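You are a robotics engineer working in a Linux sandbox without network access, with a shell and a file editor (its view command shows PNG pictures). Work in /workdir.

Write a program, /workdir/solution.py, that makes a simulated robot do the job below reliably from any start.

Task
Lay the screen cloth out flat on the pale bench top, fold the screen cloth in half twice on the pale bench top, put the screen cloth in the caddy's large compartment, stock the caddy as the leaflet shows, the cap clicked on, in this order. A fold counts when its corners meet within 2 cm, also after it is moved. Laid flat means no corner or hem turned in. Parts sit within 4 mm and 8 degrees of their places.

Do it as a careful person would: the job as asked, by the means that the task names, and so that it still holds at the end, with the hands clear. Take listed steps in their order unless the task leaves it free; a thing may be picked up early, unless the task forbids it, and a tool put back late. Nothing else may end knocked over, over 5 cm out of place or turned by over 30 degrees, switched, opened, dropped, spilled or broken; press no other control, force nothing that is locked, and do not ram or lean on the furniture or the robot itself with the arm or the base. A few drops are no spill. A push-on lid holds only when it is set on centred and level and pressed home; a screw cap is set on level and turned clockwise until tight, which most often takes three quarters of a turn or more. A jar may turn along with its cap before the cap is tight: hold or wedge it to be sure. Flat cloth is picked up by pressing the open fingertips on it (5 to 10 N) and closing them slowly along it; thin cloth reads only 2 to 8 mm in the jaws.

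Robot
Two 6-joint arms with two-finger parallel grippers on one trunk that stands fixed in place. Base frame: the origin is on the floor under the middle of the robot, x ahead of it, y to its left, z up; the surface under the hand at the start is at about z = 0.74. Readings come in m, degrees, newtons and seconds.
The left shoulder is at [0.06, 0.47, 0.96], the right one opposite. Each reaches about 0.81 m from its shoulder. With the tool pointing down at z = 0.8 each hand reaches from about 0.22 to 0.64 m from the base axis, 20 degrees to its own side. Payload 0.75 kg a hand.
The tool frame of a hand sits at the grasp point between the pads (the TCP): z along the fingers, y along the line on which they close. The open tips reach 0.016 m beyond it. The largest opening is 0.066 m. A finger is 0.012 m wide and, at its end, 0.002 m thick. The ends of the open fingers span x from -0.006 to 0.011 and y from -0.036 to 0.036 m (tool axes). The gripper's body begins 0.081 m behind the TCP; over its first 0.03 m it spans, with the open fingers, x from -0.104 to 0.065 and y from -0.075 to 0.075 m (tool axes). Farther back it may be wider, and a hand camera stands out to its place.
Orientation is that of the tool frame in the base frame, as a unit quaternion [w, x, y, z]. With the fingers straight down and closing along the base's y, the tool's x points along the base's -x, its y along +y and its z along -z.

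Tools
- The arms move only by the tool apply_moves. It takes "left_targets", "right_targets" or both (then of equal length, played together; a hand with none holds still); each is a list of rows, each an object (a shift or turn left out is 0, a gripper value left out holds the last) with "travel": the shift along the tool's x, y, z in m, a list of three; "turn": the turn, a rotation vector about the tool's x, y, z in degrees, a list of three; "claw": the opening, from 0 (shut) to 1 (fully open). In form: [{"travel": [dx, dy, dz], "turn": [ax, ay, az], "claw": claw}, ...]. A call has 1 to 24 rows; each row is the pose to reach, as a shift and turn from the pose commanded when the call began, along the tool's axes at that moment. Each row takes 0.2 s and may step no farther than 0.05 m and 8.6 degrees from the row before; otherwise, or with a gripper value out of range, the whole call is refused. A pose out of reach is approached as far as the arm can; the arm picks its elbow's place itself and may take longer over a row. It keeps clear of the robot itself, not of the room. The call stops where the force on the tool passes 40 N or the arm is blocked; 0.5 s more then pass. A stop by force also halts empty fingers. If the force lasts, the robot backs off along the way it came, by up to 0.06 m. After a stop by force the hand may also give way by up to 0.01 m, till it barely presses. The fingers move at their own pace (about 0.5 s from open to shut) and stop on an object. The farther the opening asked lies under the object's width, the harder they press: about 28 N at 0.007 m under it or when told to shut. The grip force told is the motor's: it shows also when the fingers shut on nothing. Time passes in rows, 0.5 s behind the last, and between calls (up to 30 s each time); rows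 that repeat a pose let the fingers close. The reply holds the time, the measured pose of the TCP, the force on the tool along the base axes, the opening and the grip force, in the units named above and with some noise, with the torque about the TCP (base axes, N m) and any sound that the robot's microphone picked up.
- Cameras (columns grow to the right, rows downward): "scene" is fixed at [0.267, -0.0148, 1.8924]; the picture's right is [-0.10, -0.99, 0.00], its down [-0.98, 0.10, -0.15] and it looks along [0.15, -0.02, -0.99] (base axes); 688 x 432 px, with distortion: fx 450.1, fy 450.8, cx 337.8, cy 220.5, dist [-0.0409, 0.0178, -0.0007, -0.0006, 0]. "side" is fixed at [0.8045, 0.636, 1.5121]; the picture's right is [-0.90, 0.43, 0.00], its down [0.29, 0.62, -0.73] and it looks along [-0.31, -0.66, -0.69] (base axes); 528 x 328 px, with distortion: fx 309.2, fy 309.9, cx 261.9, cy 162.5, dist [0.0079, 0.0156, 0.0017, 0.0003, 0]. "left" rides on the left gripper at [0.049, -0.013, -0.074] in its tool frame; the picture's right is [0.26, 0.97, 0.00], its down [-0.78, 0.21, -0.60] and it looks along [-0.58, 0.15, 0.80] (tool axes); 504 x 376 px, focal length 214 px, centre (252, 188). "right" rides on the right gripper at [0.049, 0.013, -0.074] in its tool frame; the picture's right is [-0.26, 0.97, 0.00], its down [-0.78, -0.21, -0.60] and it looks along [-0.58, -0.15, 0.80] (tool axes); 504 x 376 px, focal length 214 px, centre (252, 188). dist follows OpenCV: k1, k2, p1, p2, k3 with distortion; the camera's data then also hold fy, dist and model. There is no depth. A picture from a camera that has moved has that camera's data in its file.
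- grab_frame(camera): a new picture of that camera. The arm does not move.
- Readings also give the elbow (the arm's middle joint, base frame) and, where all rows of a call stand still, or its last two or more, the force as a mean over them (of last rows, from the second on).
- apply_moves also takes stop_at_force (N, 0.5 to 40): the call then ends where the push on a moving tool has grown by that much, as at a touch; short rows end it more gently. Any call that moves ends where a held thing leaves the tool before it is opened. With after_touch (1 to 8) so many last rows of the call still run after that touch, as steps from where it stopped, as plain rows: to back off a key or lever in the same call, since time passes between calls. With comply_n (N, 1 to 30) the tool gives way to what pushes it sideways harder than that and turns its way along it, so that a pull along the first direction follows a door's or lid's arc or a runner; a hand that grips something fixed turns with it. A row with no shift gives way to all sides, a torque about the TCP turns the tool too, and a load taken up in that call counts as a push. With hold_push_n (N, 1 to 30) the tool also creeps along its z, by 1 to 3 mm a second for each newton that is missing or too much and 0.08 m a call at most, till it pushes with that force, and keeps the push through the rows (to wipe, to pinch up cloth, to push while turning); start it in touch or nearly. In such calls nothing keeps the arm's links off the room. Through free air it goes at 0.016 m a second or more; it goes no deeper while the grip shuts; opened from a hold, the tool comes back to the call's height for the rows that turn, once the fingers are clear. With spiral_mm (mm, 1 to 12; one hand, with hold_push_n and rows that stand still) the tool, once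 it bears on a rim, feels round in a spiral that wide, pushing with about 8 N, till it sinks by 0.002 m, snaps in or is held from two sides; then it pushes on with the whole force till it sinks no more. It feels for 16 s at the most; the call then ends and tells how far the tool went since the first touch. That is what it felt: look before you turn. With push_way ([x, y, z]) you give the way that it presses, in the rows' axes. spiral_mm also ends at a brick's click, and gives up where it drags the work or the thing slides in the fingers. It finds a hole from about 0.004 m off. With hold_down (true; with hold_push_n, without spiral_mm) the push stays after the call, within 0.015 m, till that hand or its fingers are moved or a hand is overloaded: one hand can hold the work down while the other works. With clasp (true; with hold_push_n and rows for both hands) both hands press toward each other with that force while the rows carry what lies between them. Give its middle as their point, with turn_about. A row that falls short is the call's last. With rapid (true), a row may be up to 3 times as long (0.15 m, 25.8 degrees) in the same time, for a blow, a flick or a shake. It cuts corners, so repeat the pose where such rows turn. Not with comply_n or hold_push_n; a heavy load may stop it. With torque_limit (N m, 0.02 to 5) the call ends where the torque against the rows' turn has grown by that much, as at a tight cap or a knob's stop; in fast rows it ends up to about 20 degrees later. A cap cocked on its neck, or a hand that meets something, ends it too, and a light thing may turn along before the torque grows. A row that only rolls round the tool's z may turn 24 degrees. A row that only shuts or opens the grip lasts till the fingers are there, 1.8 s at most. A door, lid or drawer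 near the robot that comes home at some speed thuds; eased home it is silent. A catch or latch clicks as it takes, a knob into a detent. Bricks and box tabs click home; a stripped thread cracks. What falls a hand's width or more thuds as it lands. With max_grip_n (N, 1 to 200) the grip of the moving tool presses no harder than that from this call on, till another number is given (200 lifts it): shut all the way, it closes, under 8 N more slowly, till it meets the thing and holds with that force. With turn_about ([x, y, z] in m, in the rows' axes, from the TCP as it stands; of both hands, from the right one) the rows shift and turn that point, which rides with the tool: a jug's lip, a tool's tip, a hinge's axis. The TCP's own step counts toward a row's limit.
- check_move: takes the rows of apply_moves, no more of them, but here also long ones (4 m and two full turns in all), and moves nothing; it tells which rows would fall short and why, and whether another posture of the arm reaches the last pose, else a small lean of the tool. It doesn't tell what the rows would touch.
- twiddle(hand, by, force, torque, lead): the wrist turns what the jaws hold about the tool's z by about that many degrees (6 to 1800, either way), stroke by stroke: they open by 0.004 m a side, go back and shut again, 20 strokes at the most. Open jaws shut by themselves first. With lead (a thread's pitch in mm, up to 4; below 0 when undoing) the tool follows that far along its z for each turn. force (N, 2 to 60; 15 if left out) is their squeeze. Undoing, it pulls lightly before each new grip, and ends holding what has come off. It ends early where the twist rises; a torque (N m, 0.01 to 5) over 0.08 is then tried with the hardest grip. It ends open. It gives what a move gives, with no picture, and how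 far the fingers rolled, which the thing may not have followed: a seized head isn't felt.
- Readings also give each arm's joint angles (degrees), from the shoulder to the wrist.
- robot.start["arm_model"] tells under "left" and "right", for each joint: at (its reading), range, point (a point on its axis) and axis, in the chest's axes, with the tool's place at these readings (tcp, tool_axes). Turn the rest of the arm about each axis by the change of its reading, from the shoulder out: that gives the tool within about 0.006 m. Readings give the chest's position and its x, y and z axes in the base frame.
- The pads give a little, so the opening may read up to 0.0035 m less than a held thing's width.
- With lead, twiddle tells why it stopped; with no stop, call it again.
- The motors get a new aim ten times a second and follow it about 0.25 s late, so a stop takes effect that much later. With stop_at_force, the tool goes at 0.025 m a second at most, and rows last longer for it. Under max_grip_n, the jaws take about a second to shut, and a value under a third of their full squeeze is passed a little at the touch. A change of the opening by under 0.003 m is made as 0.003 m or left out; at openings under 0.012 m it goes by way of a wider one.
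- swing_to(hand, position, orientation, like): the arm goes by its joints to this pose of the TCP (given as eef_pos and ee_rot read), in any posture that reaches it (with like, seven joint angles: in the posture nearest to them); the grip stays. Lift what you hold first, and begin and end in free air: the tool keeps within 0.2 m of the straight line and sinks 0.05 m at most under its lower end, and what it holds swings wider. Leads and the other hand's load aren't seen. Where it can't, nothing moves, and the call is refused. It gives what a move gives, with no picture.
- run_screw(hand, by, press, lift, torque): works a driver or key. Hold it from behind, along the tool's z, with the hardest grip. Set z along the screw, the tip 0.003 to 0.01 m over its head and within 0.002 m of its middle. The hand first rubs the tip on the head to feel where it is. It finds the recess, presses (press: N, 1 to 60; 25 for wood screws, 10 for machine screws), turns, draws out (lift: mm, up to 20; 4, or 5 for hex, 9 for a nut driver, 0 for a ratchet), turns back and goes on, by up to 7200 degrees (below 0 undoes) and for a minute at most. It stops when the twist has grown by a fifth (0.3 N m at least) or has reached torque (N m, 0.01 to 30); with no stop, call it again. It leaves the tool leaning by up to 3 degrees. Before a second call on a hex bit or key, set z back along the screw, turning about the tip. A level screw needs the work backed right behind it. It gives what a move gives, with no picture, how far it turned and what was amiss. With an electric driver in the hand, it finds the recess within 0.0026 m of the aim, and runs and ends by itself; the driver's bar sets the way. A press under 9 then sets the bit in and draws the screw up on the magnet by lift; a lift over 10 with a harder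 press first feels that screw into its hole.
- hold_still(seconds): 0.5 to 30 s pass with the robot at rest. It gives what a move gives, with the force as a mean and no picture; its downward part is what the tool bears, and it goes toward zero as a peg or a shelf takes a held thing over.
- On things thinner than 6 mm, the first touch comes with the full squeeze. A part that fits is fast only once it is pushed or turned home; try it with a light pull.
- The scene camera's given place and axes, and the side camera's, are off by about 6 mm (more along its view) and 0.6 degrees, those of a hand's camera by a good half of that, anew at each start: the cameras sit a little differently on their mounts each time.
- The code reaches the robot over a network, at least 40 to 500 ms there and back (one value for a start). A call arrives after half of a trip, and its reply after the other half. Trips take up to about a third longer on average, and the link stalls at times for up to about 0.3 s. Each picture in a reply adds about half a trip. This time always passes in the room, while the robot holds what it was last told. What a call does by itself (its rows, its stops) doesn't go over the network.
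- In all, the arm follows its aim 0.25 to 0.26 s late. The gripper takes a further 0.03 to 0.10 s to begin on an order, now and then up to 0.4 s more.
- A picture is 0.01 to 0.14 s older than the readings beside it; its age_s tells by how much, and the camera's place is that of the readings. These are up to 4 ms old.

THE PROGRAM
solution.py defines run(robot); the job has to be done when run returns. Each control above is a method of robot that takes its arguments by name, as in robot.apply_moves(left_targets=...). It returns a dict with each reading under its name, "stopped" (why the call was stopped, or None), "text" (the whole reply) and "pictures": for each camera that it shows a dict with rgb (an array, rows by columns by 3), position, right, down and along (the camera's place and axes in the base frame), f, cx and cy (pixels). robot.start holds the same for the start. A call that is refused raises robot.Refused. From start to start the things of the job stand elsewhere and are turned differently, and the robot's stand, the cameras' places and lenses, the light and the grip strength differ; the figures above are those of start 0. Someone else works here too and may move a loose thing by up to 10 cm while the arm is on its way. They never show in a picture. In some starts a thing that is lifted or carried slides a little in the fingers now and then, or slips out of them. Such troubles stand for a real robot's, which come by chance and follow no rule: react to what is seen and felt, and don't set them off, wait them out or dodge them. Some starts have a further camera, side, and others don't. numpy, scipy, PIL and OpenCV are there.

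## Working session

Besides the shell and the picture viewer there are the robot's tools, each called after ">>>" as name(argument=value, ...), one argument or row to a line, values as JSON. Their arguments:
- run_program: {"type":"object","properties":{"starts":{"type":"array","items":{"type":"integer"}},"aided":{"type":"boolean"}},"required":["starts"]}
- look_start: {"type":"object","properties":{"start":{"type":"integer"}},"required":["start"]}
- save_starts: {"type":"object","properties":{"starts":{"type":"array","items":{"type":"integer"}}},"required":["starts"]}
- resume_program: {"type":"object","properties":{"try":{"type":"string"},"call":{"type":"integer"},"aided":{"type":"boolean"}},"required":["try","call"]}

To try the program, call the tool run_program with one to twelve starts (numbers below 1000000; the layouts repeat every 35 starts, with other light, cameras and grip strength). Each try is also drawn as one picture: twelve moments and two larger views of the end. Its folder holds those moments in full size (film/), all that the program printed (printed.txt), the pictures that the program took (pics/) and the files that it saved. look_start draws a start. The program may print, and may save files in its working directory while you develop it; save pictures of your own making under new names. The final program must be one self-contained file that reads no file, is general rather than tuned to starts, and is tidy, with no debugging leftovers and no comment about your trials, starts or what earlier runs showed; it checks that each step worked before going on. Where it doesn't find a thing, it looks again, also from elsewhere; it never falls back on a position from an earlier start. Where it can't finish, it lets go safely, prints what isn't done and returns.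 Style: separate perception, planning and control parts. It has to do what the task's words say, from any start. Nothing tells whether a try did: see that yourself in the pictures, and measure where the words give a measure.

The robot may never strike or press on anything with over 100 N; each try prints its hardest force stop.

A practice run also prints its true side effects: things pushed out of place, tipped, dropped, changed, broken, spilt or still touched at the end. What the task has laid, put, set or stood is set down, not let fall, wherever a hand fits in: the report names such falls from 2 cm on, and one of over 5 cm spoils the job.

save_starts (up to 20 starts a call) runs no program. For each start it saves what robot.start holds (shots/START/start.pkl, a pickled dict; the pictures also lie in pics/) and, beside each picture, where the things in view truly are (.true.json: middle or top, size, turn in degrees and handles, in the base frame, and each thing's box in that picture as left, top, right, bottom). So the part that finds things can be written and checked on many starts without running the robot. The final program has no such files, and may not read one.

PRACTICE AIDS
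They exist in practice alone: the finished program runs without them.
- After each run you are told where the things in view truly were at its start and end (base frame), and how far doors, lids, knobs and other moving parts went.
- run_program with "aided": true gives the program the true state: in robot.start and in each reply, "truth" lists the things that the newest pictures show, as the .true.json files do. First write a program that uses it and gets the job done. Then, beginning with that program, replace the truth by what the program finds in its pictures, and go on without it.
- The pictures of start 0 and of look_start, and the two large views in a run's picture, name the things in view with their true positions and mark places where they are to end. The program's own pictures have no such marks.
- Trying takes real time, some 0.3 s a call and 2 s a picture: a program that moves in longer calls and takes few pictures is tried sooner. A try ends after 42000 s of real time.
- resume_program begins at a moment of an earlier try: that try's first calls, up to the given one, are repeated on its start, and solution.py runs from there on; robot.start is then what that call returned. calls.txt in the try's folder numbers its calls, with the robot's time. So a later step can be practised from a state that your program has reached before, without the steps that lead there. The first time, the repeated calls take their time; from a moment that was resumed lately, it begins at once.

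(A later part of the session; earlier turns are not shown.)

```bash
cd /workdir/dev; cat > f2.py <<'E'
import sys,glob,re
for d in sorted(glob.glob('/workdir/runs/%s_start*'%sys.argv[1]),key=lambda s:int(s.split('start')[1])):
    on=False
    for l in open(d+'/log.txt'):
        if 'F2 plan' in l: on=True; print(d.split('start')[1],l.split()[0][1:],end=': '); n=0
        elif not on: continue
        elif 'pinched' in l: print('P%.0f'%(1e4*float(re.search(r', (0\.\d+), \[',l)[1])),end=' ')
        elif '] hold' in l and n==0: print('h%.0f'%(1e4*float(l.split('[')[-1][:-2].split(',')[0])),end=' ')
        elif '] ridge' in l: w=l.split(); print('%s%.0f:%.0f'%('L'*(w[3]=='left'),1000*float(w[-2]),1e4*float(w[-1])),end=' ')
        elif 'LAYERS' in l:
            s=re.sub(r'\[ ','[',re.sub(' +',' ',l.split('LAYERS')[1].split('top')[0]))
            if n==0 or s!=last: print('\n     ' if n==0 else ' >',s,end='')
            n+=1; last=s
        elif 'STEP' in l or 'MISHAP' in l: on=False; print(' OK' if 'True' in l else '')
E
python3 f2.py 067; python3 sum6.py 067 40 45 36 | fold -w 4000
```

```text
38 407: P55 h55 12:44 12:42 12:39 12:39 14:47 L16:35 
       u [124 148 149 144] v [64 65 63 65] z [14 18 18 25] max 25  >  u [127 151 151 145] v [63 64 61 64] z [15 20 19 25] max 24  OK
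38 1024: P42 h42 8:32 12:35 12:38 12:36 12:36 14:47 L16:32 
       u [136 142 156 142] v [67 40 57 56] z [6 1 16 24] max 28  >  u [142 144 155 141] v [66 39 57 56] z [4 1 18 25] max 29 
39 362: P84 h22 8:29 12:31 12:31 12:33 12:40 14:44 L16:0 L6:33 
       u [140 148 142 140] v [120 103 47 46] z [2 5 7 14] max 74  >  u [140 149 142 140] v [121 104 47 47] z [2 5 7 14] max 74 
39 894: P66 h48 12:44 12:37 12:26 12:33 14:42 L16:44 
       u [137 158 159 134] v [70 55 55 56] z [3 1 2 25] max 34  >  u [141 160 160 136] v [68 55 55 55] z [3 1 3 25] max 34 
42 334: P33 h33 8:37 12:44 12:41 12:37 12:33 14:44 L16:37 
       u [135 152 146 146] v [66 64 59 62] z [8 5 6 8] max 17  >  u [142 154 149 149] v [63 61 56 59] z [5 3 5 7] max 13  OK
42 596: P33 h33 8:37 12:26 12:22 6:37 10:37 12:33 12:33 14:37 L16:37 
       u [115 147 154 163] v [47 20 22 21] z [4 1 2 7] max 55 
42 979: P30 h30 8:33 12:30 12:30 12:30 12:33 14:41 L16:26 
       u [123 135 120 118] v [79 69 147 142] z [1 1 1 3] max 79 
48 263: P65 h53 12:47 12:40 12:37 12:37 14:47 L16:34 
       u [138 146 150 140] v [74 72 65 76] z [2 2 8 8] max 16  >  u [139 146 149 139] v [72 69 63 73] z [2 2 8 8] max 15 
48 657: P43 h43 8:34 12:31 12:43 12:28 12:31 14:40 L16:31 
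       u [150 161 131 125] v [84 80 53 62] z [4 9 15 11] max 40  >  u [150 161 131 125] v [83 79 52 61] z [4 9 15 11] max 40 
49 263: P42 h20 8:31 12:34 12:31 12:31 12:31 14:45 L16:34 
       u [143 155 155 148] v [75 71 63 63] z [1 5 13 18] max 21  >  u [148 159 157 150] v [75 72 63 63] z [1 6 13 18] max 21  OK
49 603: P81 h39 8:48 12:34 12:34 12:31 12:36 14:81 L16:34 
       u [149 159 149 149] v [27 15 53 59] z [3 1 1 6] max 45 
52 187: P37 h34 8:34 12:31 12:37 12:34 12:34 14:41 L16:0 L6:61 
       u [133 137 170 155] v [58 53 40 46] z [1 3 9 7] max 43  >  u [133 137 170 154] v [59 53 40 46] z [1 3 9 7] max 43 
52 416: P37 h37 8:44 12:37 12:37 12:37 12:37 14:48 L16:41 
       u [132 149 151 147] v [79 77 67 70] z [9 8 4 7] max 23  >  u [136 152 153 149] v [72 70 61 65] z [8 8 4 8] max 21 
54 429: P38 h38 8:31 12:36 12:29 12:29 12:31 14:22 6:31 12:41 L16:0 L6:0 
54 649: P67 h34 8:36 12:31 12:31 12:31 12:31 14:41 L16:43 
       u [127 143 147 144] v [51 44 48 58] z [1 1 2 3] max 20  >  u [140 151 149 146] v [48 43 49 57] z [1 2 4 4] max 15 
57 600: P38 h35 8:35 12:43 12:38 12:38 12:41 14:41 L16:30 
       u [151 161 162 154] v [57 47 39 45] z [3 10 6 9] max 21  >  u [152 163 165 156] v [71 62 55 60] z [4 10 6 9] max 21 
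57 912: P46 h27 8:35 12:38 12:65 12:65 12:84 14:84 L16:67 
       u [141 176 199 158] v [52 6 -10 49] z [1 1 10 4] max 85 
36 | #0:22 1:35 1:25 1:32 X32 X31 X32 1:22 X22 X22 #10:X22 1:21 1:22 X22 X22 X22 1:38 1:34 1:30 X30 #20:1:33 Sa46 St83 Da72 p89 p96/15 p97/14 p96/5F p98/10 sl95/6F #30:95/6F FLAT@1338 51 F1-52 51 Da34 X36 X39 Sa86 Dt71 p86 p88 #40:p88 p89 p90/14 p87 Dt59 p74 p86 p91/4 p92/5 p92/5 #50:p94/4 Da72 p78 p92/9 p95/6 p96/21 p97/8 p97/9 sl96/13 k95/8F #60:95/9 FLAT@2221 X95/8F p96/8F p97/10 p97/8F p96/10 p96/9 p97/11 k97/8F 97/8F FLAT@2416 #70:50 F1-36 50
40 | #0:X25 1:37 Sa49 St48 Sa46 1:28 Sa28 1:28 Sa37 St29 #10:Sa36 1:37 Sa34 1:27 Sa44 St74 Da72 p83 p90/18 p93/15 #20:p94/14 p95/19 p96/19 k96/17 k96/16 Da71 p93/18 p97/18 k96/16 k96/17 #30:Flip77 Dt72 p92/16 p89 p92/12 p97/17 sl96/17 k95/17 k95/16 Dt73 #40:p91/18 p92/18 p95/17 p96/18 p97/17 p97/17 k97/18 k96/13 Flip78 Da75 #50:p96/18 p98/16 k98/17 k97/14 Dt76 p95/15 p96/15 p98/14 k97/11 k97/13 #60:k96/10 Flip74 Da72 p94/11 p97/14 p98/14 k97/13 k97/12
45 | #0:23 1:38 Sa52 St73 Da60 p69 p72 p77 p85 p85 #10:p88 Dt74 p86 p93/20 p94/18 p94/17 p97/19 k97/19 Da77 p98/15 #20:p97/16 k97/18 Flip80 Dt78 p96/15 p97/20 p97/20 k97/19 Da78 p86 #30:p87 p87 Dt76 p96/16 k96/16 Flip79 Da74 p95/5 p96/11 p97/15 #40:p96/18 p97/25 k97/26 k97/26 Dt76 p94/14 p95/13 p96/15 Flip75 Da73 #50:p92/17 p93/28 p95/19 p96/26 p96/26 p97/27 Dt78 p96/17 p96/20 p97/19 #60:p97/19 k96/20 Flip74 Da74 p82 p86 p96/23 p97/22 k96/18
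```

```bash
cd /workdir/dev; cat > a38.py <<'E'
# per own corner: inward distance from the outline's frame corner / height, along the history
from a23 import *
for run in sys.argv[1:]:
    print('==',run); act={}; a=''
    for l in open('/workdir/runs/%s/log.txt'%run):
        if m:=re.search(r'\] f(\d+) area',l): act[int(m[1])]=a; a=''
        elif '] DID' in l: w=l.split(); a+=w[3][0]
    last=''
    for k in sorted(act):
        d=pickle.load(open(glob.glob('/workdir/runs/%s/c*_f%d.pkl'%(run,k))[0],'rb')); o=Outline(d['outline']); C=np.array(d['truth']['screen cloth']['own_corners']); last+=act[k]
        if o.share<0.9 or act.get(k+1)=='p': continue
        F=o.frame(); t=[]
        for c in C: f=F[length(F-c[:2]).argmin()]; t.append('%3.0f/%-2.0f'%(1000*(c[:2]-f)@unit(o.middle-f),1000*c[2]-740))
        print('%2d %-9s %s'%(k,last,'up' if polygon_area(C[:,:2])>0 else 'dn'),*t); last=''
E
python3 a38.py 067_start40 067_start45 067_start38
```

```text
== 067_start40
22 sssssssssssssssdpppppp dn   2/3   41/1   -8/9   31/13
23 k         dn   3/2   44/2   -8/9   31/13
24 k         dn   4/2   44/2   -8/9   16/23
27 dpp       dn   2/5   44/1   -7/7   22/24
28 k         dn   3/5   44/3   -7/7   22/24
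29 k         dn   4/5   44/3   -7/7   17/23
35 Fdpppp    up  -7/4   14/19  14/-8  41/2 
36 s         up -12/3   15/19  10/1   38/1 
37 k         up -11/3    8/21  11/1   39/1 
38 k         up -11/3    9/21  11/1   41/2 
45 dpppppp   up  -9/5   31/19   7/3   28/1 
46 k         up -10/4   20/18   8/2   29/1 
47 k         up -10/4   20/18   9/2   23/1 
51 Fdpp      dn   6/1   21/1   -4/5   36/12
52 k         dn   7/1   18/1   -5/5   36/12
53 k         dn   7/1   18/1   -4/5   24/18
57 dppp      dn  10/1   17/1   -4/5   17/17
58 k         dn  11/1   17/1   -4/5   17/17
59 k         dn  10/1   16/1   -4/5   19/17
60 k         dn  10/1   16/1   -3/5   20/18
65 Fdppp     up  -5/12  36/12   6/3   18/1 
66 k         up  -6/12  22/19   7/3   18/1 
67 k         up  -6/12  23/19   7/3   18/1 
== 067_start45
16 sssdppppppdppppp dn   2/5    2/1    5/1   37/2 
17 k         dn   3/5    2/1    6/1   37/2 
20 dpp       dn   4/3    2/1   -0/4   37/1 
21 k         dn   4/3    2/1    0/4   35/1 
26 Fdppp     up   5/1   -3/6   -5/1   38/10
27 k         up   7/1   -3/6   -6/1   22/23
33 dpppdp    up   7/1   -0/7   -0/1   26/22
34 k         up   7/1   -0/7   -1/1   23/23
41 Fdppppp   dn  -0/3    4/1    5/3   48/2 
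42 k         dn   0/4    4/1    6/3   52/3 
43 k         dn  -0/3    4/1    6/3   52/3 
47 dppp      dn  -1/3    2/1    5/5   49/2 
55 Fdpppppp  up   4/1    3/6    0/3   50/6 
60 dpppp     up   4/1    2/6   -2/7   48/6 
61 k         up   5/1    2/6   -2/7   34/24
67 Fdpppp    dn  -1/1    7/1    4/1   36/1 
68 k         dn  -0/1    6/1    5/1   34/2 
== 067_start38
 8 ssssdppp  dn  -0/7    8/12   2/1    2/1 
 9 k         dn   0/7    2/9    2/1    2/1 
10           dn   0/7    2/9    2/1    2/1 
19 dsdpp     dn   1/4   15/13   1/3   -1/1 
20 k         dn   0/4    4/9    1/3   -1/1 
21           dn   0/4    3/9    1/3   -1/1 
36 sssdpppppp dn   4/6   14/14  11/1   42/2 
42 dppppp    dn   6/1   10/17   6/1   42/1 
43 k         dn   6/1   10/17   6/1   41/1 
44 k         dn   6/1   10/17   0/1   42/1 
50 Fdpppp    up   3/10  13/1    0/9   26/18
51 k         up   3/10   4/1    0/8   27/18
52 k         up   3/10   4/1    1/9   15/21
55 dpp       up   2/10  20/1   -1/9   15/20
56 k         up   2/10  19/1    0/9   15/20
57 k         up   2/10  20/1    1/10  15/20
58 k         up   3/10  20/1    1/10  14/20
62 Fdpp      dn   4/2   16/11   4/1    7/1 
63 k         dn   4/2    8/13   4/1    7/1 
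64 k         dn   6/2    8/13   5/1    4/1 
65 k         dn   6/2    8/13   2/1    4/1 
66           dn   6/2    8/13   2/1    4/1 
```

```bash
cd /workdir; grep -l "hold_still" dev/t*.py; for r in runs/0{3,4,5}*; do n=$(grep -c "hold_still" $r/calls.txt); c=$(wc -l < $r/calls.txt); echo -n "${r#runs/}:$n/$c "; done 2>/dev/null | tr ' ' '\n' | awk -F'_start' '{a[$1]=a[$1]" "$2} END{for(k in a) print k,a[k]}' | sort | cut -c1-60; grep -h "hold_still" dev/t[5-9].py | cut -c1-220; ls dev/*.md 2>/dev/null; cd dev; cat > a39.py <<'E'
from a23 import *
for r in ('055','066','067'):
  for D in sorted(glob.glob('/workdir/runs/%s_start*'%r)):
    for l in open(D+'/log.txt'):
        if m:=re.match(r'\[(\d+) t(\d+)\] f(\d+) corners (.*) gaps .* open ([\d.]+)',l):
            z=[c[2]-740 for c in eval(m[4])]
            if float(m[5])>0.92 and max(z)>17 and int(m[2])<800: print(D[-11:],m[1],'t',m[2],'f',m[3],z); break
E
python3 a39.py
```

```text
dev/t9.py
030  1:1/45 13:1/45 19:1/45 2:1/45 21:1/45 27:1/45 6:1/45 8:
031  13:1/63 19:1/63 2:1/63 21:1/63 27:1/63 31:1/63 6:1/61 8
032  13:6/217 2:5/312 27:4/226 8:6/183
033  13:6/278 19:6/231 2:6/252 27:6/231 31:6/208 8:6/214
034  18:6/234 2:6/316 23:5/270 26:3/343 32:5/307 8:3/156
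035  18:0/275 2:0/275 26:0/275 32:0/275
036  14:7/409 22:6/358 23:6/321 26:6/418 27:7/396 29:7/418 3
037  0:1/272 1:0/43 2:1/277 3:1/277 4:1/302 5:1/248 6:1/284 
038  0:41/144
041  1:1/197 10:1/275 11:1/281 13:1/293 14:2/321 15:1/280 8:
042  14:2/267
043  14:2/260
044  14:2/301
045  14:2/303
046  1:2/258 10:2/354 11:2/366 13:2/309 15:2/210 16:2/677 8:
047  10:4/391
048  10:4/408
049  10:3/422
050  10:5/414
051  0:2/1140 12:1/433 18:12/1828 19:7/1268 2:10/2054 21:1/1
052  7:5/362
053  19:3/227
054  1:1/382 10:6/465 14:6/546 17:6/547 19:6/542 22:4/336 24
055  0:5/511 11:5/657 13:1/458 15:5/541 16:5/526 18:5/550 2:
056  20:3/289
057  20:3/254
058  20:3/252
059  20:3/249
    follow(rig,bar_paths(rig.errors,[key,top],tw)); rig.robot.hold_still(seconds=1); trace(rig,'F1 hang',order,key[3]-90,SIDES)
    follow(rig,{'right':hand_path(e,filled_in([here,[*last.key(0.16),0]]))}); here=[*last.key(0.16),0]; rig.robot.hold_still(seconds=1); trace(rig,'F2 hang',order,wrap(last.yaw,180)-90)
/066_start6 241 t 594 f 7 [1, 20, 8, 1]
067_start42 293 t 684 f 14 [1, 1, 1, 18]
```

```bash
cd /workdir; grep hold_still runs/038_start0/calls.txt | head -3; sed -n '/^def run(robot)/,$p' runs/038_start0/solution.py | tail -32 | cut -c1-200; for r in 052_start7 053_start19; do echo "## $r"; tac runs/$r/solution.py | sed '/^def run(robot)/q' | tac | cut -c1-200 | head -30; done; cd dev; python3 a38.py 066_start6 | head -8; grep -E "f(7|8|9|10) corners" ../runs/066_start6/log.txt | cut -c1-120
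```

```text
44 111.2 s hold_still
48 121.7 s hold_still
50 124.7 s hold_still
def run(robot):
    rig=begin(robot,'037_start0/ready.pkl'); data=[]
    for side,spots in (('left',[(0.5,-0.06),(0.38,-0.02),(0.56,0.36)]),('right',[(0.55,-0.1),(0.42,-0.2),(0.3,-0.24)])):
        arm=rig.arms[side]
        for p in spots:
            p=np.array(p); yaw=heading(p-SHOULDER[side][:2]); tilt=level_tilt(side,at_height(p,BENCH_Z),yaw)
            g=Pinch(p,yaw,tilt,0.035)
            rig.fetch(side,reaching(arm.errors,at_height(p,SAFE_Z),yaw,tilt),0.035)
            rig.move(side,g.above(0.02))
            for h in (0.01,0.004,0.0,-0.003,-0.006,-0.009,-0.012):
                rig.move(side,g.above(h),speed=0.03)
                r=rig.take(robot.hold_still(seconds=0.8))
                data.append(dict(side=side,h=h,cmd=inverse(side,arm.command),joints=arm.joints,aim=arm.aim,force=arm.force,torque=r.get(side+'_ft_torque')))
                log(side,p,tilt,h,'F',arm.force,'tip',mm(arm.pose.tip-g.above(0).tip),'dq',np.round(inverse(side,arm.command)-arm.joints,2),r.get(side+'_ft_torque'))
                if arm.force[2]>22: break
            rig.withdraw(side)
        rig.stow(side)
    pickle.dump(data,open('stiff.pkl','wb'))
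## 052_start7
def run(robot):
    rig=rejoin(robot,'051_start7/ready.pkl',158); FILM.extend(['swept','down','stroke','u','f2'])
    try:
        bench=Bench(rig.look('scene',2)); look_at_cloth(rig,bench)
        spread_once(rig,bench,np.array([[0.26,0.05],[0.26,-0.2]]),0)
        for _ in range(2):
            C=bench.cloth.full_corners(); m=-bench.cloth.depth(C)
            if m.max()>0.008: untuck(rig,bench,C[m.argmax()]); smooth(rig,bench)
        look_at_cloth(rig,bench); log('STEP lay the cloth out flat',lies_flat(bench.cloth),'x'); stage_hook(rig,bench,1)
        folds(rig,bench)
    except Exception: log(traceback.format_exc())
    log('real',time.time()-T0)
## 053_start19
def run(robot):
    rig=begin(robot,'051_start19/st2_192.pkl'); FILM.extend(['f2'])
    try:
        bench=Bench(rig.look('scene',2)); bench.fold_faces=rig.extra['faces']; clog('half'); order=layer_order()
        fold_again(rig,bench); look_at_cloth(rig,bench); layers(bench,order)
        put_in_caddy(rig,bench); look_at_cloth(rig,bench); layers(bench,order)
    except Exception: log(traceback.format_exc())
    log('real',time.time()-T0)
== 066_start6
 9 ssssdpppp up   1/1   26/19  -5/8   -3/1 
10 k         up   2/1    9/16  -7/7   -3/1 
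17 dpppppp   up   3/1   -5/13   6/8   15/1 
22 dpppp     up  -1/2   10/19  -2/8    1/1 
23 k         up  -1/2    3/15  -1/8    1/1 
24           up  -1/2    3/15  -1/8    1/1 
[241 t594] f7 corners [[286, -158, 741], [553, -127, 760], [568, 143, 748], [276, 122, 741]] gaps [269, 413, 280, 271, 3
[253 t621] f8 corners [[284, -164, 741], [553, -127, 760], [568, 142, 748], [275, 131, 741]] gaps [272, 418, 295, 270, 3
[265 t652] f9 corners [[284, -159, 741], [558, -125, 759], [564, 149, 748], [267, 137, 741]] gaps [277, 416, 296, 274, 3
[275 t678] f10 corners [[284, -159, 741], [571, -130, 756], [563, 149, 747], [267, 137, 741]] gaps [289, 416, 296, 279, 
```

```bash
cd /workdir; wc -l src/*.py; cat src/51_cloth_skills.py; cat dev/dbg.py
```

```text
    27 src/00_head.py
   289 src/10_geometry.py
    76 src/20_percept_base.py
   197 src/21_calibration.py
   174 src/22_cloth_view.py
   339 src/23_things_view.py
   159 src/24_bench.py
    84 src/30_plan_base.py
   212 src/31_plan_hands.py
   209 src/32_plan_parts.py
   249 src/33_plan_cloth.py
   124 src/34_plan_folds.py
   268 src/50_control.py
   189 src/51_cloth_skills.py
   221 src/52_part_skills.py
    35 src/60_setup.py
   168 src/62_part_jobs.py
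   189 src/63_cloth_jobs.py
    78 src/64_fold_jobs.py
    42 src/70_run.py
  3329 total


# ======================================================================================
# Control: pinching, stretching and laying the cloth
# ======================================================================================

CLOTH_HELD = 0.0009               # shut fingers read less than this when they are empty
FOUR_LAYERS = 0.0024              # and more than this with a ridge of the doubled cloth between them
LET_GO = 0.032                    # at a smaller opening the cloth clings to the fingers


def follow(rig, paths, **options):
    """Follow paths with hands that hold the cloth."""
    stopped = rig.play(paths, **options)["stopped"]
    if stopped or any(rig.arms[side].width < CLOTH_HELD for side in paths):
        raise Mishap(f"the cloth is not in the fingers, or the hand was stopped: {stopped}")


def close_slowly(rig, grips):
    """Shut the fingers over rows that all but stand still, so that they move at the rows' pace."""
    rows = max(8, round(max(grip.opening for grip in grips.values()) / 0.0055))
    rig.play({side: [rig.arms[side].goal.shifted(UP * 0.0002 * (row % 2)) for row in range(rows + 3)] for side in grips},
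             {side: np.linspace(grip.opening, 0, rows + 1)[1:] for side, grip in grips.items()})


def check_hold(rig, sides, least=CLOTH_HELD):
    log('hold', [rig.arms[side].width for side in sides])  #D
    if any(rig.arms[side].width < least for side in sides):
        raise Mishap("the fingers have not caught the cloth")


def bear_down(rig, sides, force):
    """Let the hands creep down till they press on the bench with that force."""
    return rig.play({side: [rig.arms[side].goal] * 5 for side in sides}, hold_push_n=force)


def lift_off(rig, sides, height=0.035, opening=None):
    """Lift the hands from the bench; having crept, they need their commanded poses made known again."""
    goals = {side: rig.arms[side].goal.shifted(UP * height) for side in sides}
    rig.play({side: straight(rig.arms[side].goal, goal.shifted(-UP * 0.01), count=3) for side, goal in goals.items()},
             opening and {side: opening for side in sides})
    for side, goal in goals.items():
        rig.swing(side, goal)


def come_down(rig, grips, heights=(0.012, 0.007, 0.003, 0.001)):
    """Bring the hands over the places of some pinches, and down till they all but touch."""
    rig.travel({side: grip.hovering(rig.arms[side].errors) for side, grip in grips.items()}, openings={side: grip.opening for side, grip in grips.items()})
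    stopped = rig.glide({side: grip.above(0.018) for side, grip in grips.items()}, 0.2, max_grip_n=200)["stopped"]
    if stopped or any(length(rig.arms[side].pose.tip - rig.arms[side].goal.tip) > 0.012 for side in grips):
        raise Mishap("a hand met something on its way to the cloth")
    rig.play({side: [grip.above(height) for height in heights] for side, grip in grips.items()})


def pinch(rig, grips, force=6.0, lift=0.035):
    """Press the open fingertips on the cloth, close them slowly, and lift a little.
    A hand that has missed the cloth before may have touched it with one finger only: it is rolled a little, each way in turn."""
    come_down(rig, {side: replace(grip, roll=(0, 2.5, -2.5)[rig.arms[side].misses % 3]) for side, grip in grips.items()})
    bear_down(rig, grips, force + 3 * any(rig.arms[side].misses for side in grips))
    close_slowly(rig, grips)
    log('pinched', {side: (mm(grip.place), round(grip.yaw), grip.tilt, rig.arms[side].width, mm(rig.arms[side].pose.tip - grip.above(0).tip), round(float(rig.arms[side].force[2])), rig.arms[side].misses) for side, grip in grips.items()})  #D
    arms = [rig.arms[side] for side in grips]
    for arm in arms:
        arm.misses = arm.misses + 1 if arm.width < CLOTH_HELD else 0
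    if any(arm.misses for arm in arms):
        lift_off(rig, grips, lift, LET_GO)
        raise Mishap("the fingers have not caught the cloth")
    lift_off(rig, grips, lift)
    check_hold(rig, grips)


def take_ridge(rig, side, grip, height):
    """Close the fingers, which are over it already, at that height on a ridge of the doubled cloth; True if they have both layers."""
    if rig.arms[side].opening != grip.opening:
        rig.grip({side: grip.opening})
    rig.move(side, grip.above(height + grip.opening / 2 * np.sin(np.radians(grip.roll))), speed=0.06)
    close_slowly(rig, {side: grip})
    log('ridge', side, mm(grip.place), height, rig.arms[side].width)  #D
    return rig.arms[side].width > FOUR_LAYERS


def crease(rig, side, grips):
    """Pinch the doubled cloth at its fold, where both layers rise, and work that ridge across it grip by grip.
    Where the lower layer has not come up far enough, a lower grip a little way back raises it."""
    def raise_ridge(grip, height):
        held = take_ridge(rig, side, grip, height)
        if held and grip is not grips[-1]:
            rig.move(side, grip.above(RIDGE_LIFT), speed=0.08)
        return held

    def back_from(grip, way):
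        return replace(grip, place=grip.place - way * direction(grip.yaw), opening=PINCH_OPENING)

    pinch(rig, {side: replace(grips[0], opening=0.05)}, 4.0, RIDGE_LIFT)
    if rig.arms[side].width < 2 * FOUR_LAYERS:
        raise_ridge(back_from(grips[1], 0.012), 0.008)
    for grip in grips[1:]:
        height, ways_back = 0.014 if grip is grips[-1] else 0.012, [0.012, 0.024, 0.032]
        while not raise_ridge(grip, height):
            if not ways_back:
                raise Mishap("the fingers do not get both layers of the cloth")
            raise_ridge(back_from(grip, ways_back.pop(0)), 0.006)
            height -= 0.002


def join_in(rig, side, grip):
    """Take the ridge that the other hand holds up."""
    rig.travel({side: grip.hovering(rig.errors[side])}, openings={side: grip.opening})
    rig.move(side, grip.above(0.055))
    if not take_ridge(rig, side, grip, 0.016) and not take_ridge(rig, side, replace(grip, opening=0.05), 0.006):
        raise Mishap("the fingers have not caught the ridge")


def scoop(rig, side, poses):
    """Take the folded cloth by its spine with a slanted hand, going through these poses as the fingers close."""
    rig.travel({side: poses[0].shifted(UP * 0.14)}, openings={side: SCOOP_WIDTHS[0]})
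    rig.move(side, poses[0].shifted(UP * 0.017))
    rig.play({side: [poses[0].shifted(UP * height) for height in (0.009, 0.004, 0.001, 0)] + poses + poses[-1:] * 2},
             {side: np.r_[[SCOOP_WIDTHS[0]] * 4, SCOOP_WIDTHS]})
    check_hold(rig, [side], FOUR_LAYERS)


def stretch(rig, key, twists):
    """Draw the hands apart till the cloth between them is taut; give the bar's key then."""
    gap = lambda: length(rig.arms["left"].pose.tip - rig.arms["right"].pose.tip)
    while key[4] < 0.42:
        wider = key + [0, 0, 0, 0, 0.014]
        paths = bar_paths(rig.errors, [key, wider], twists)
        if paths is None:
            break
        follow(rig, paths)
        key = wider
        if key[4] - gap() > 0.006:
            break
    log('taut', mm(gap()), mm(key[4]), [rig.arms[side].width for side in SIDES])  #D
    return np.r_[key[:4], gap() - 0.002]


def sweep(rig, goals, opening=0.0):
    """Press the fingertips down and take them along the bench to their goals, opening evenly on the way; then lift them."""
    shares = np.r_[[0.0] * 5, eased(12), 1.0]
    rig.play({side: [rig.arms[side].goal] * 5 + straight(rig.arms[side].goal, goal, count=12) for side, goal in goals.items()},
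             {side: rig.arms[side].opening * (1 - shares) + opening * shares for side in goals}, hold_push_n=3.0)
    log('swept', {s: (a.width, mm(a.goal.tip[:2]), mm(a.pose.tip - a.goal.tip), a.force.round().tolist()) for s, a in rig.arms.items() if s in goals})  #D
    film(rig, 'swept', goals)  #D
    lift_off(rig, goals)


def draw_along(rig, presses, shifts):
    """Press on the cloth at two places and shift them: apart, to take out the pleats between, or both the same way."""
    come_down(rig, presses)
    sweep(rig, {side: rig.arms[side].goal.shifted(np.r_[shift, 0]) for side, shift in shifts.items()})


def stroke(rig, side, start, end):
    come_down(rig, {side: start})
    film(rig, 'stroke', [side])  #D
    sweep(rig, {side: end.above(0.001)}, end.opening)


def release(rig, sides):
    """Let go of the cloth and lift the hands clear of it; give the places where they were."""
    places = np.array([rig.arms[side].pose.tip[:2] for side in sides])
    if any(rig.arms[side].opening < LET_GO for side in sides):
        rig.grip({side: LET_GO for side in sides}, rows=2)
    rig.glide({side: rig.arms[side].goal.shifted(UP * 0.05) for side in sides}, speed=0.12)
    return places


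def slip_out(rig, sides):
    """Let go with slanted hands: draw the lower fingers out from under the cloth before lifting them."""
    rig.grip({side: LET_GO for side in sides}, rows=2)
    rig.glide({side: slipped_out(rig.arms[side].goal) for side in sides}, speed=0.12)


def put_down_anyhow(rig, bench):
    """After a mishap, lower whatever of the cloth is still held on to the bench and let go."""
    for side in SIDES:
        if not rig.arms[side].in_step:
            rig.resume(side)
    held = [side for side in SIDES if rig.arms[side].opening < 0.01 and rig.arms[side].width > CLOTH_HELD]
    if len(held) == 1 and rig.arms[held[0]].pose.tip[2] > SAFE_Z:
        arm = rig.arms[held[0]]
        rig.stow(*(side for side in SIDES if side not in held))
        rig.travel({arm.side: over_work_area(arm.errors, bench, arm.pose.tip[2])})
        rig.move(arm.side, over_work_area(arm.errors, bench, BENCH_Z + 0.05))
    elif held:
        rig.glide({side: rig.arms[side].goal.shifted(UP * min(BENCH_Z + 0.05 - rig.arms[side].goal.tip[2], 0)) for side in held})
    rig.grip({side: 0.05 for side in SIDES}, rows=2)
import pickle, time, os, traceback
from PIL import Image
np.set_printoptions(precision=4, suppress=True, linewidth=250)
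T0=time.time(); NP=[0]; RIG=[None]; TRUTH={}
def mm(a): return np.round(1000*np.asarray(a,float),1).tolist()
def log(*a):
    r=RIG[0]
    with open('log.txt','a') as f: print('[%d t%.0f]'%(r.robot.n,r.reply['t']) if r else '',*a,file=f)
def thing(rig,name): return TRUTH.get(name)
def true_part(rig,part):
    t=TRUTH.get(part.name)
    return 'TRUE(%s foot %.1f tilt %s%s)'%(mm(t['centre'][:2]),1000*t['foot_top_z'][0],t['tilt'],'' if t['n']==rig.robot.n else ' old') if t else 'TRUE?'
def shot(view,tag,pieces=(),k=1):
    im=np.ascontiguousarray(np.clip(view.rgb,0,255).astype(np.uint8))
    for P,c in pieces: cv2.polylines(im,[cv2.convexHull((view.project(P).clip(-2000,2000)*16).astype(np.int32))],True,(255,0,255),1,cv2.LINE_AA,4)
    Image.fromarray(im).save('s%03d_%s.jpg'%(RIG[0].robot.n,tag),quality=92)
def pack(v): return dict(rgb=np.clip(v.rgb+0.5,0,255).astype(np.uint8),place=v.pose.place,axes=v.pose.axes,focal=v.focal,centre=v.centre,dist=v.distortion,hidden=v.hidden)
def state(rig):
    return dict(scene=(rig.scene_pose.place,rig.scene_pose.axes),arms={s:dict(e=a.errors.values,cmd=(a.command.place,a.command.axes),aim=a.aim,way=a.way,trim=a.trim,opening=a.opening) for s,a in rig.arms.items()})
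def load_state(rig,name):
    d=pickle.load(open(name,'rb')); rig.scene_pose=Pose(*d['scene'])
    for s,a in rig.arms.items():
        v=d['arms'][s]; a.errors.values=v['e']; a.command=Pose(*v['cmd']); a.aim=v['aim']; a.way=v['way']; a.trim=v['trim']; a.opening=v['opening']; a.in_step=True
    rig.robot.n=d['n']; return d
class Counted:
    def __init__(s,robot,base=0): s._r=robot; s.n=base; s.start=robot.start; s.Refused=robot.Refused; s.note(robot.start)
    def note(s,r):
        for t in r.get('truth') or []: TRUTH[t['name']]={**t,'n':s.n}
    def __getattr__(s,k):
        f=getattr(s._r,k)
        def g(**kw):
            r=f(**kw); s.n+=1; s.note(r); L=r['text'].split('\n'); i=[j for j,l in enumerate(L) if l.startswith('chest axes')]
            note=[l for l in L[i[0]+1:] if not l.startswith('stops so far')] if i else []
            if note or r.get('stopped'): log('NOTE',k,' | '.join(note)[:400],'STOPPED',r.get('stopped'),{a:b for a,b in r.items() if 'sound' in a or 'hear' in a})
            return r
        return g
def begin(robot,path=None):
    rig=RIG[0]=Rig(Counted(robot))
    if path: rig.extra=load_state(rig,'/workdir/runs/'+path)
    return rig
def checkpoint(rig,name,**extra):
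    rig.take(rig.robot.hold_still(seconds=0.5))
    pickle.dump({**state(rig),'n':rig.robot.n,**extra},open(name+'.pkl','wb')); log('CHECKPOINT',name,'real %.0f'%(time.time()-T0))
def top_view(view,marks=(),lo=(0.2,-0.6),hi=(0.75,0.5),cell=0.0015,outline=None):
    g=Grid(np.array(lo),np.array(hi),cell); im=np.clip(cv2.remap(view.rgb.astype(np.float32),g.pixels(view),None,cv2.INTER_CUBIC),0,255).astype(np.uint8)
    if outline is not None: cv2.polylines(im,[(g.index(outline.points)[:,::-1]*16).astype(np.int32)],True,(0,0,255),1,cv2.LINE_AA,4)
    for k,m in enumerate(marks):
        p=tuple(int(v) for v in g.index(np.array(m))[::-1]); cv2.circle(im,p,3,(255,0,0),1); cv2.putText(im,str(k),(p[0]+4,p[1]-4),0,.4,(255,0,0),1)
    return im
def top(rig,tag,view=None,extra=(),**kw):
    view=view or rig.look('scene'); c=TRUTH.get('screen cloth') or {}
    Image.fromarray(top_view(view,list(c.get('own_corners',[]))+list(extra),**kw)).save('s%03d_%s_top.jpg'%(rig.robot.n,tag),quality=92)
    return view
def keep(view,tag,h=None):
    rig=RIG[0]; d=dict(view=pack(view),truth={k:v for k,v in TRUTH.items()},n=rig.robot.n)
    if h is not None:
        hand=h.arm.pose; g=h.held.carried(h.grip,hand)
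        d.update(part=h.part.name,side=h.side,hand=(hand.place,hand.axes),guess=(g.foot,g.axis),width=h.arm.width,seated=[p.name for p in h.bench.seated],caddy=(h.bench.caddy.middle,h.bench.caddy.yaw))
    pickle.dump(d,open('k%03d_%s.pkl'%(rig.robot.n,tag),'wb'))
def tc():
    t=TRUTH.get('screen cloth'); return np.array(t['own_corners'])
def clog(tag):
    t=TRUTH.get('screen cloth')
    if t: C=tc(); log(tag,'corners',np.round(C*1000).astype(int).tolist(),'gaps',np.round(1000*length(C[:,None]-C[None])[np.triu_indices(4,1)]).astype(int).tolist(),'open',t['lies_open'],'top',t['top_z'],'' if t['n']==RIG[0].robot.n else 'old')
def csnap(scene,bench,tag,extra=()):
    rig=RIG[0]; o=bench.cloth; clog(tag)
    if o is None: return
    l,b=o.sides(); log(tag,'area %.3f'%(o.area/CLOTH_SIDE**2),'sides',mm(l),'bulge',mm(b),'miss',mm(-o.depth(o.full_corners())),'FLAT' if lies_flat(o) else '')
    top(rig,tag,scene,lo=bench.place(-0.02,1.04),hi=bench.place(0.46,0.08),cell=0.0016)
    pickle.dump(dict(view=pack(scene),outline=o.points,truth=dict(TRUTH),held=np.array(extra),corner=bench.corner,tray=(bench.tray.middle,bench.tray.yaw),caddy=(bench.caddy.middle,bench.caddy.yaw)),open('c%03d_%s.pkl'%(rig.robot.n,tag),'wb'))
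FILM=[]
def film(rig,tag,cams):
    if tag in FILM:
        for c in cams:
            try: shot(rig.look(c),tag+'_'+c[0])
            except rig.robot.Refused: pass
        clog(tag)
def rejoin(robot,path,n):
    rig=begin(robot,path); rig.robot.n=n
    for s in SIDES: rig.arms[s].lost_command(); rig.arms[s].opening=rig.arms[s].width; rig.resume(s)
    return rig
SNAPS=itertools.count()
def stage_hook(rig,bench,k): checkpoint(rig,'st%d_%d'%(k,rig.robot.n+1),faces=bench.fold_faces)
def layers(bench,order):
    C=tc()*1000; m,inw=bench.cloth.side_facing(bench.fold_faces); m=m*1000; rt=np.array([inw[1],-inw[0]])
    log('LAYERS u',np.round((C[order,:2]-m)@inw).astype(int),'v',np.round((C[order,:2]-m)@rt).astype(int),'z',np.round(C[order,2]-740).astype(int),'max %.0f'%length(C[:,None]-C[None]).max(),'top',TRUTH['screen cloth']['top_z'],'share %.2f'%(4*bench.cloth.share),mm(bench.cloth.box()))
def layer_order():
    C=tc(); r=np.argsort(C[:,1]); R=sorted(r[:2],key=lambda i:C[i,2]); L=sorted(r[2:],key=lambda i:C[i,2]); return [R[1],R[0],L[0],L[1]]
def mid_hook(bench): pass
```

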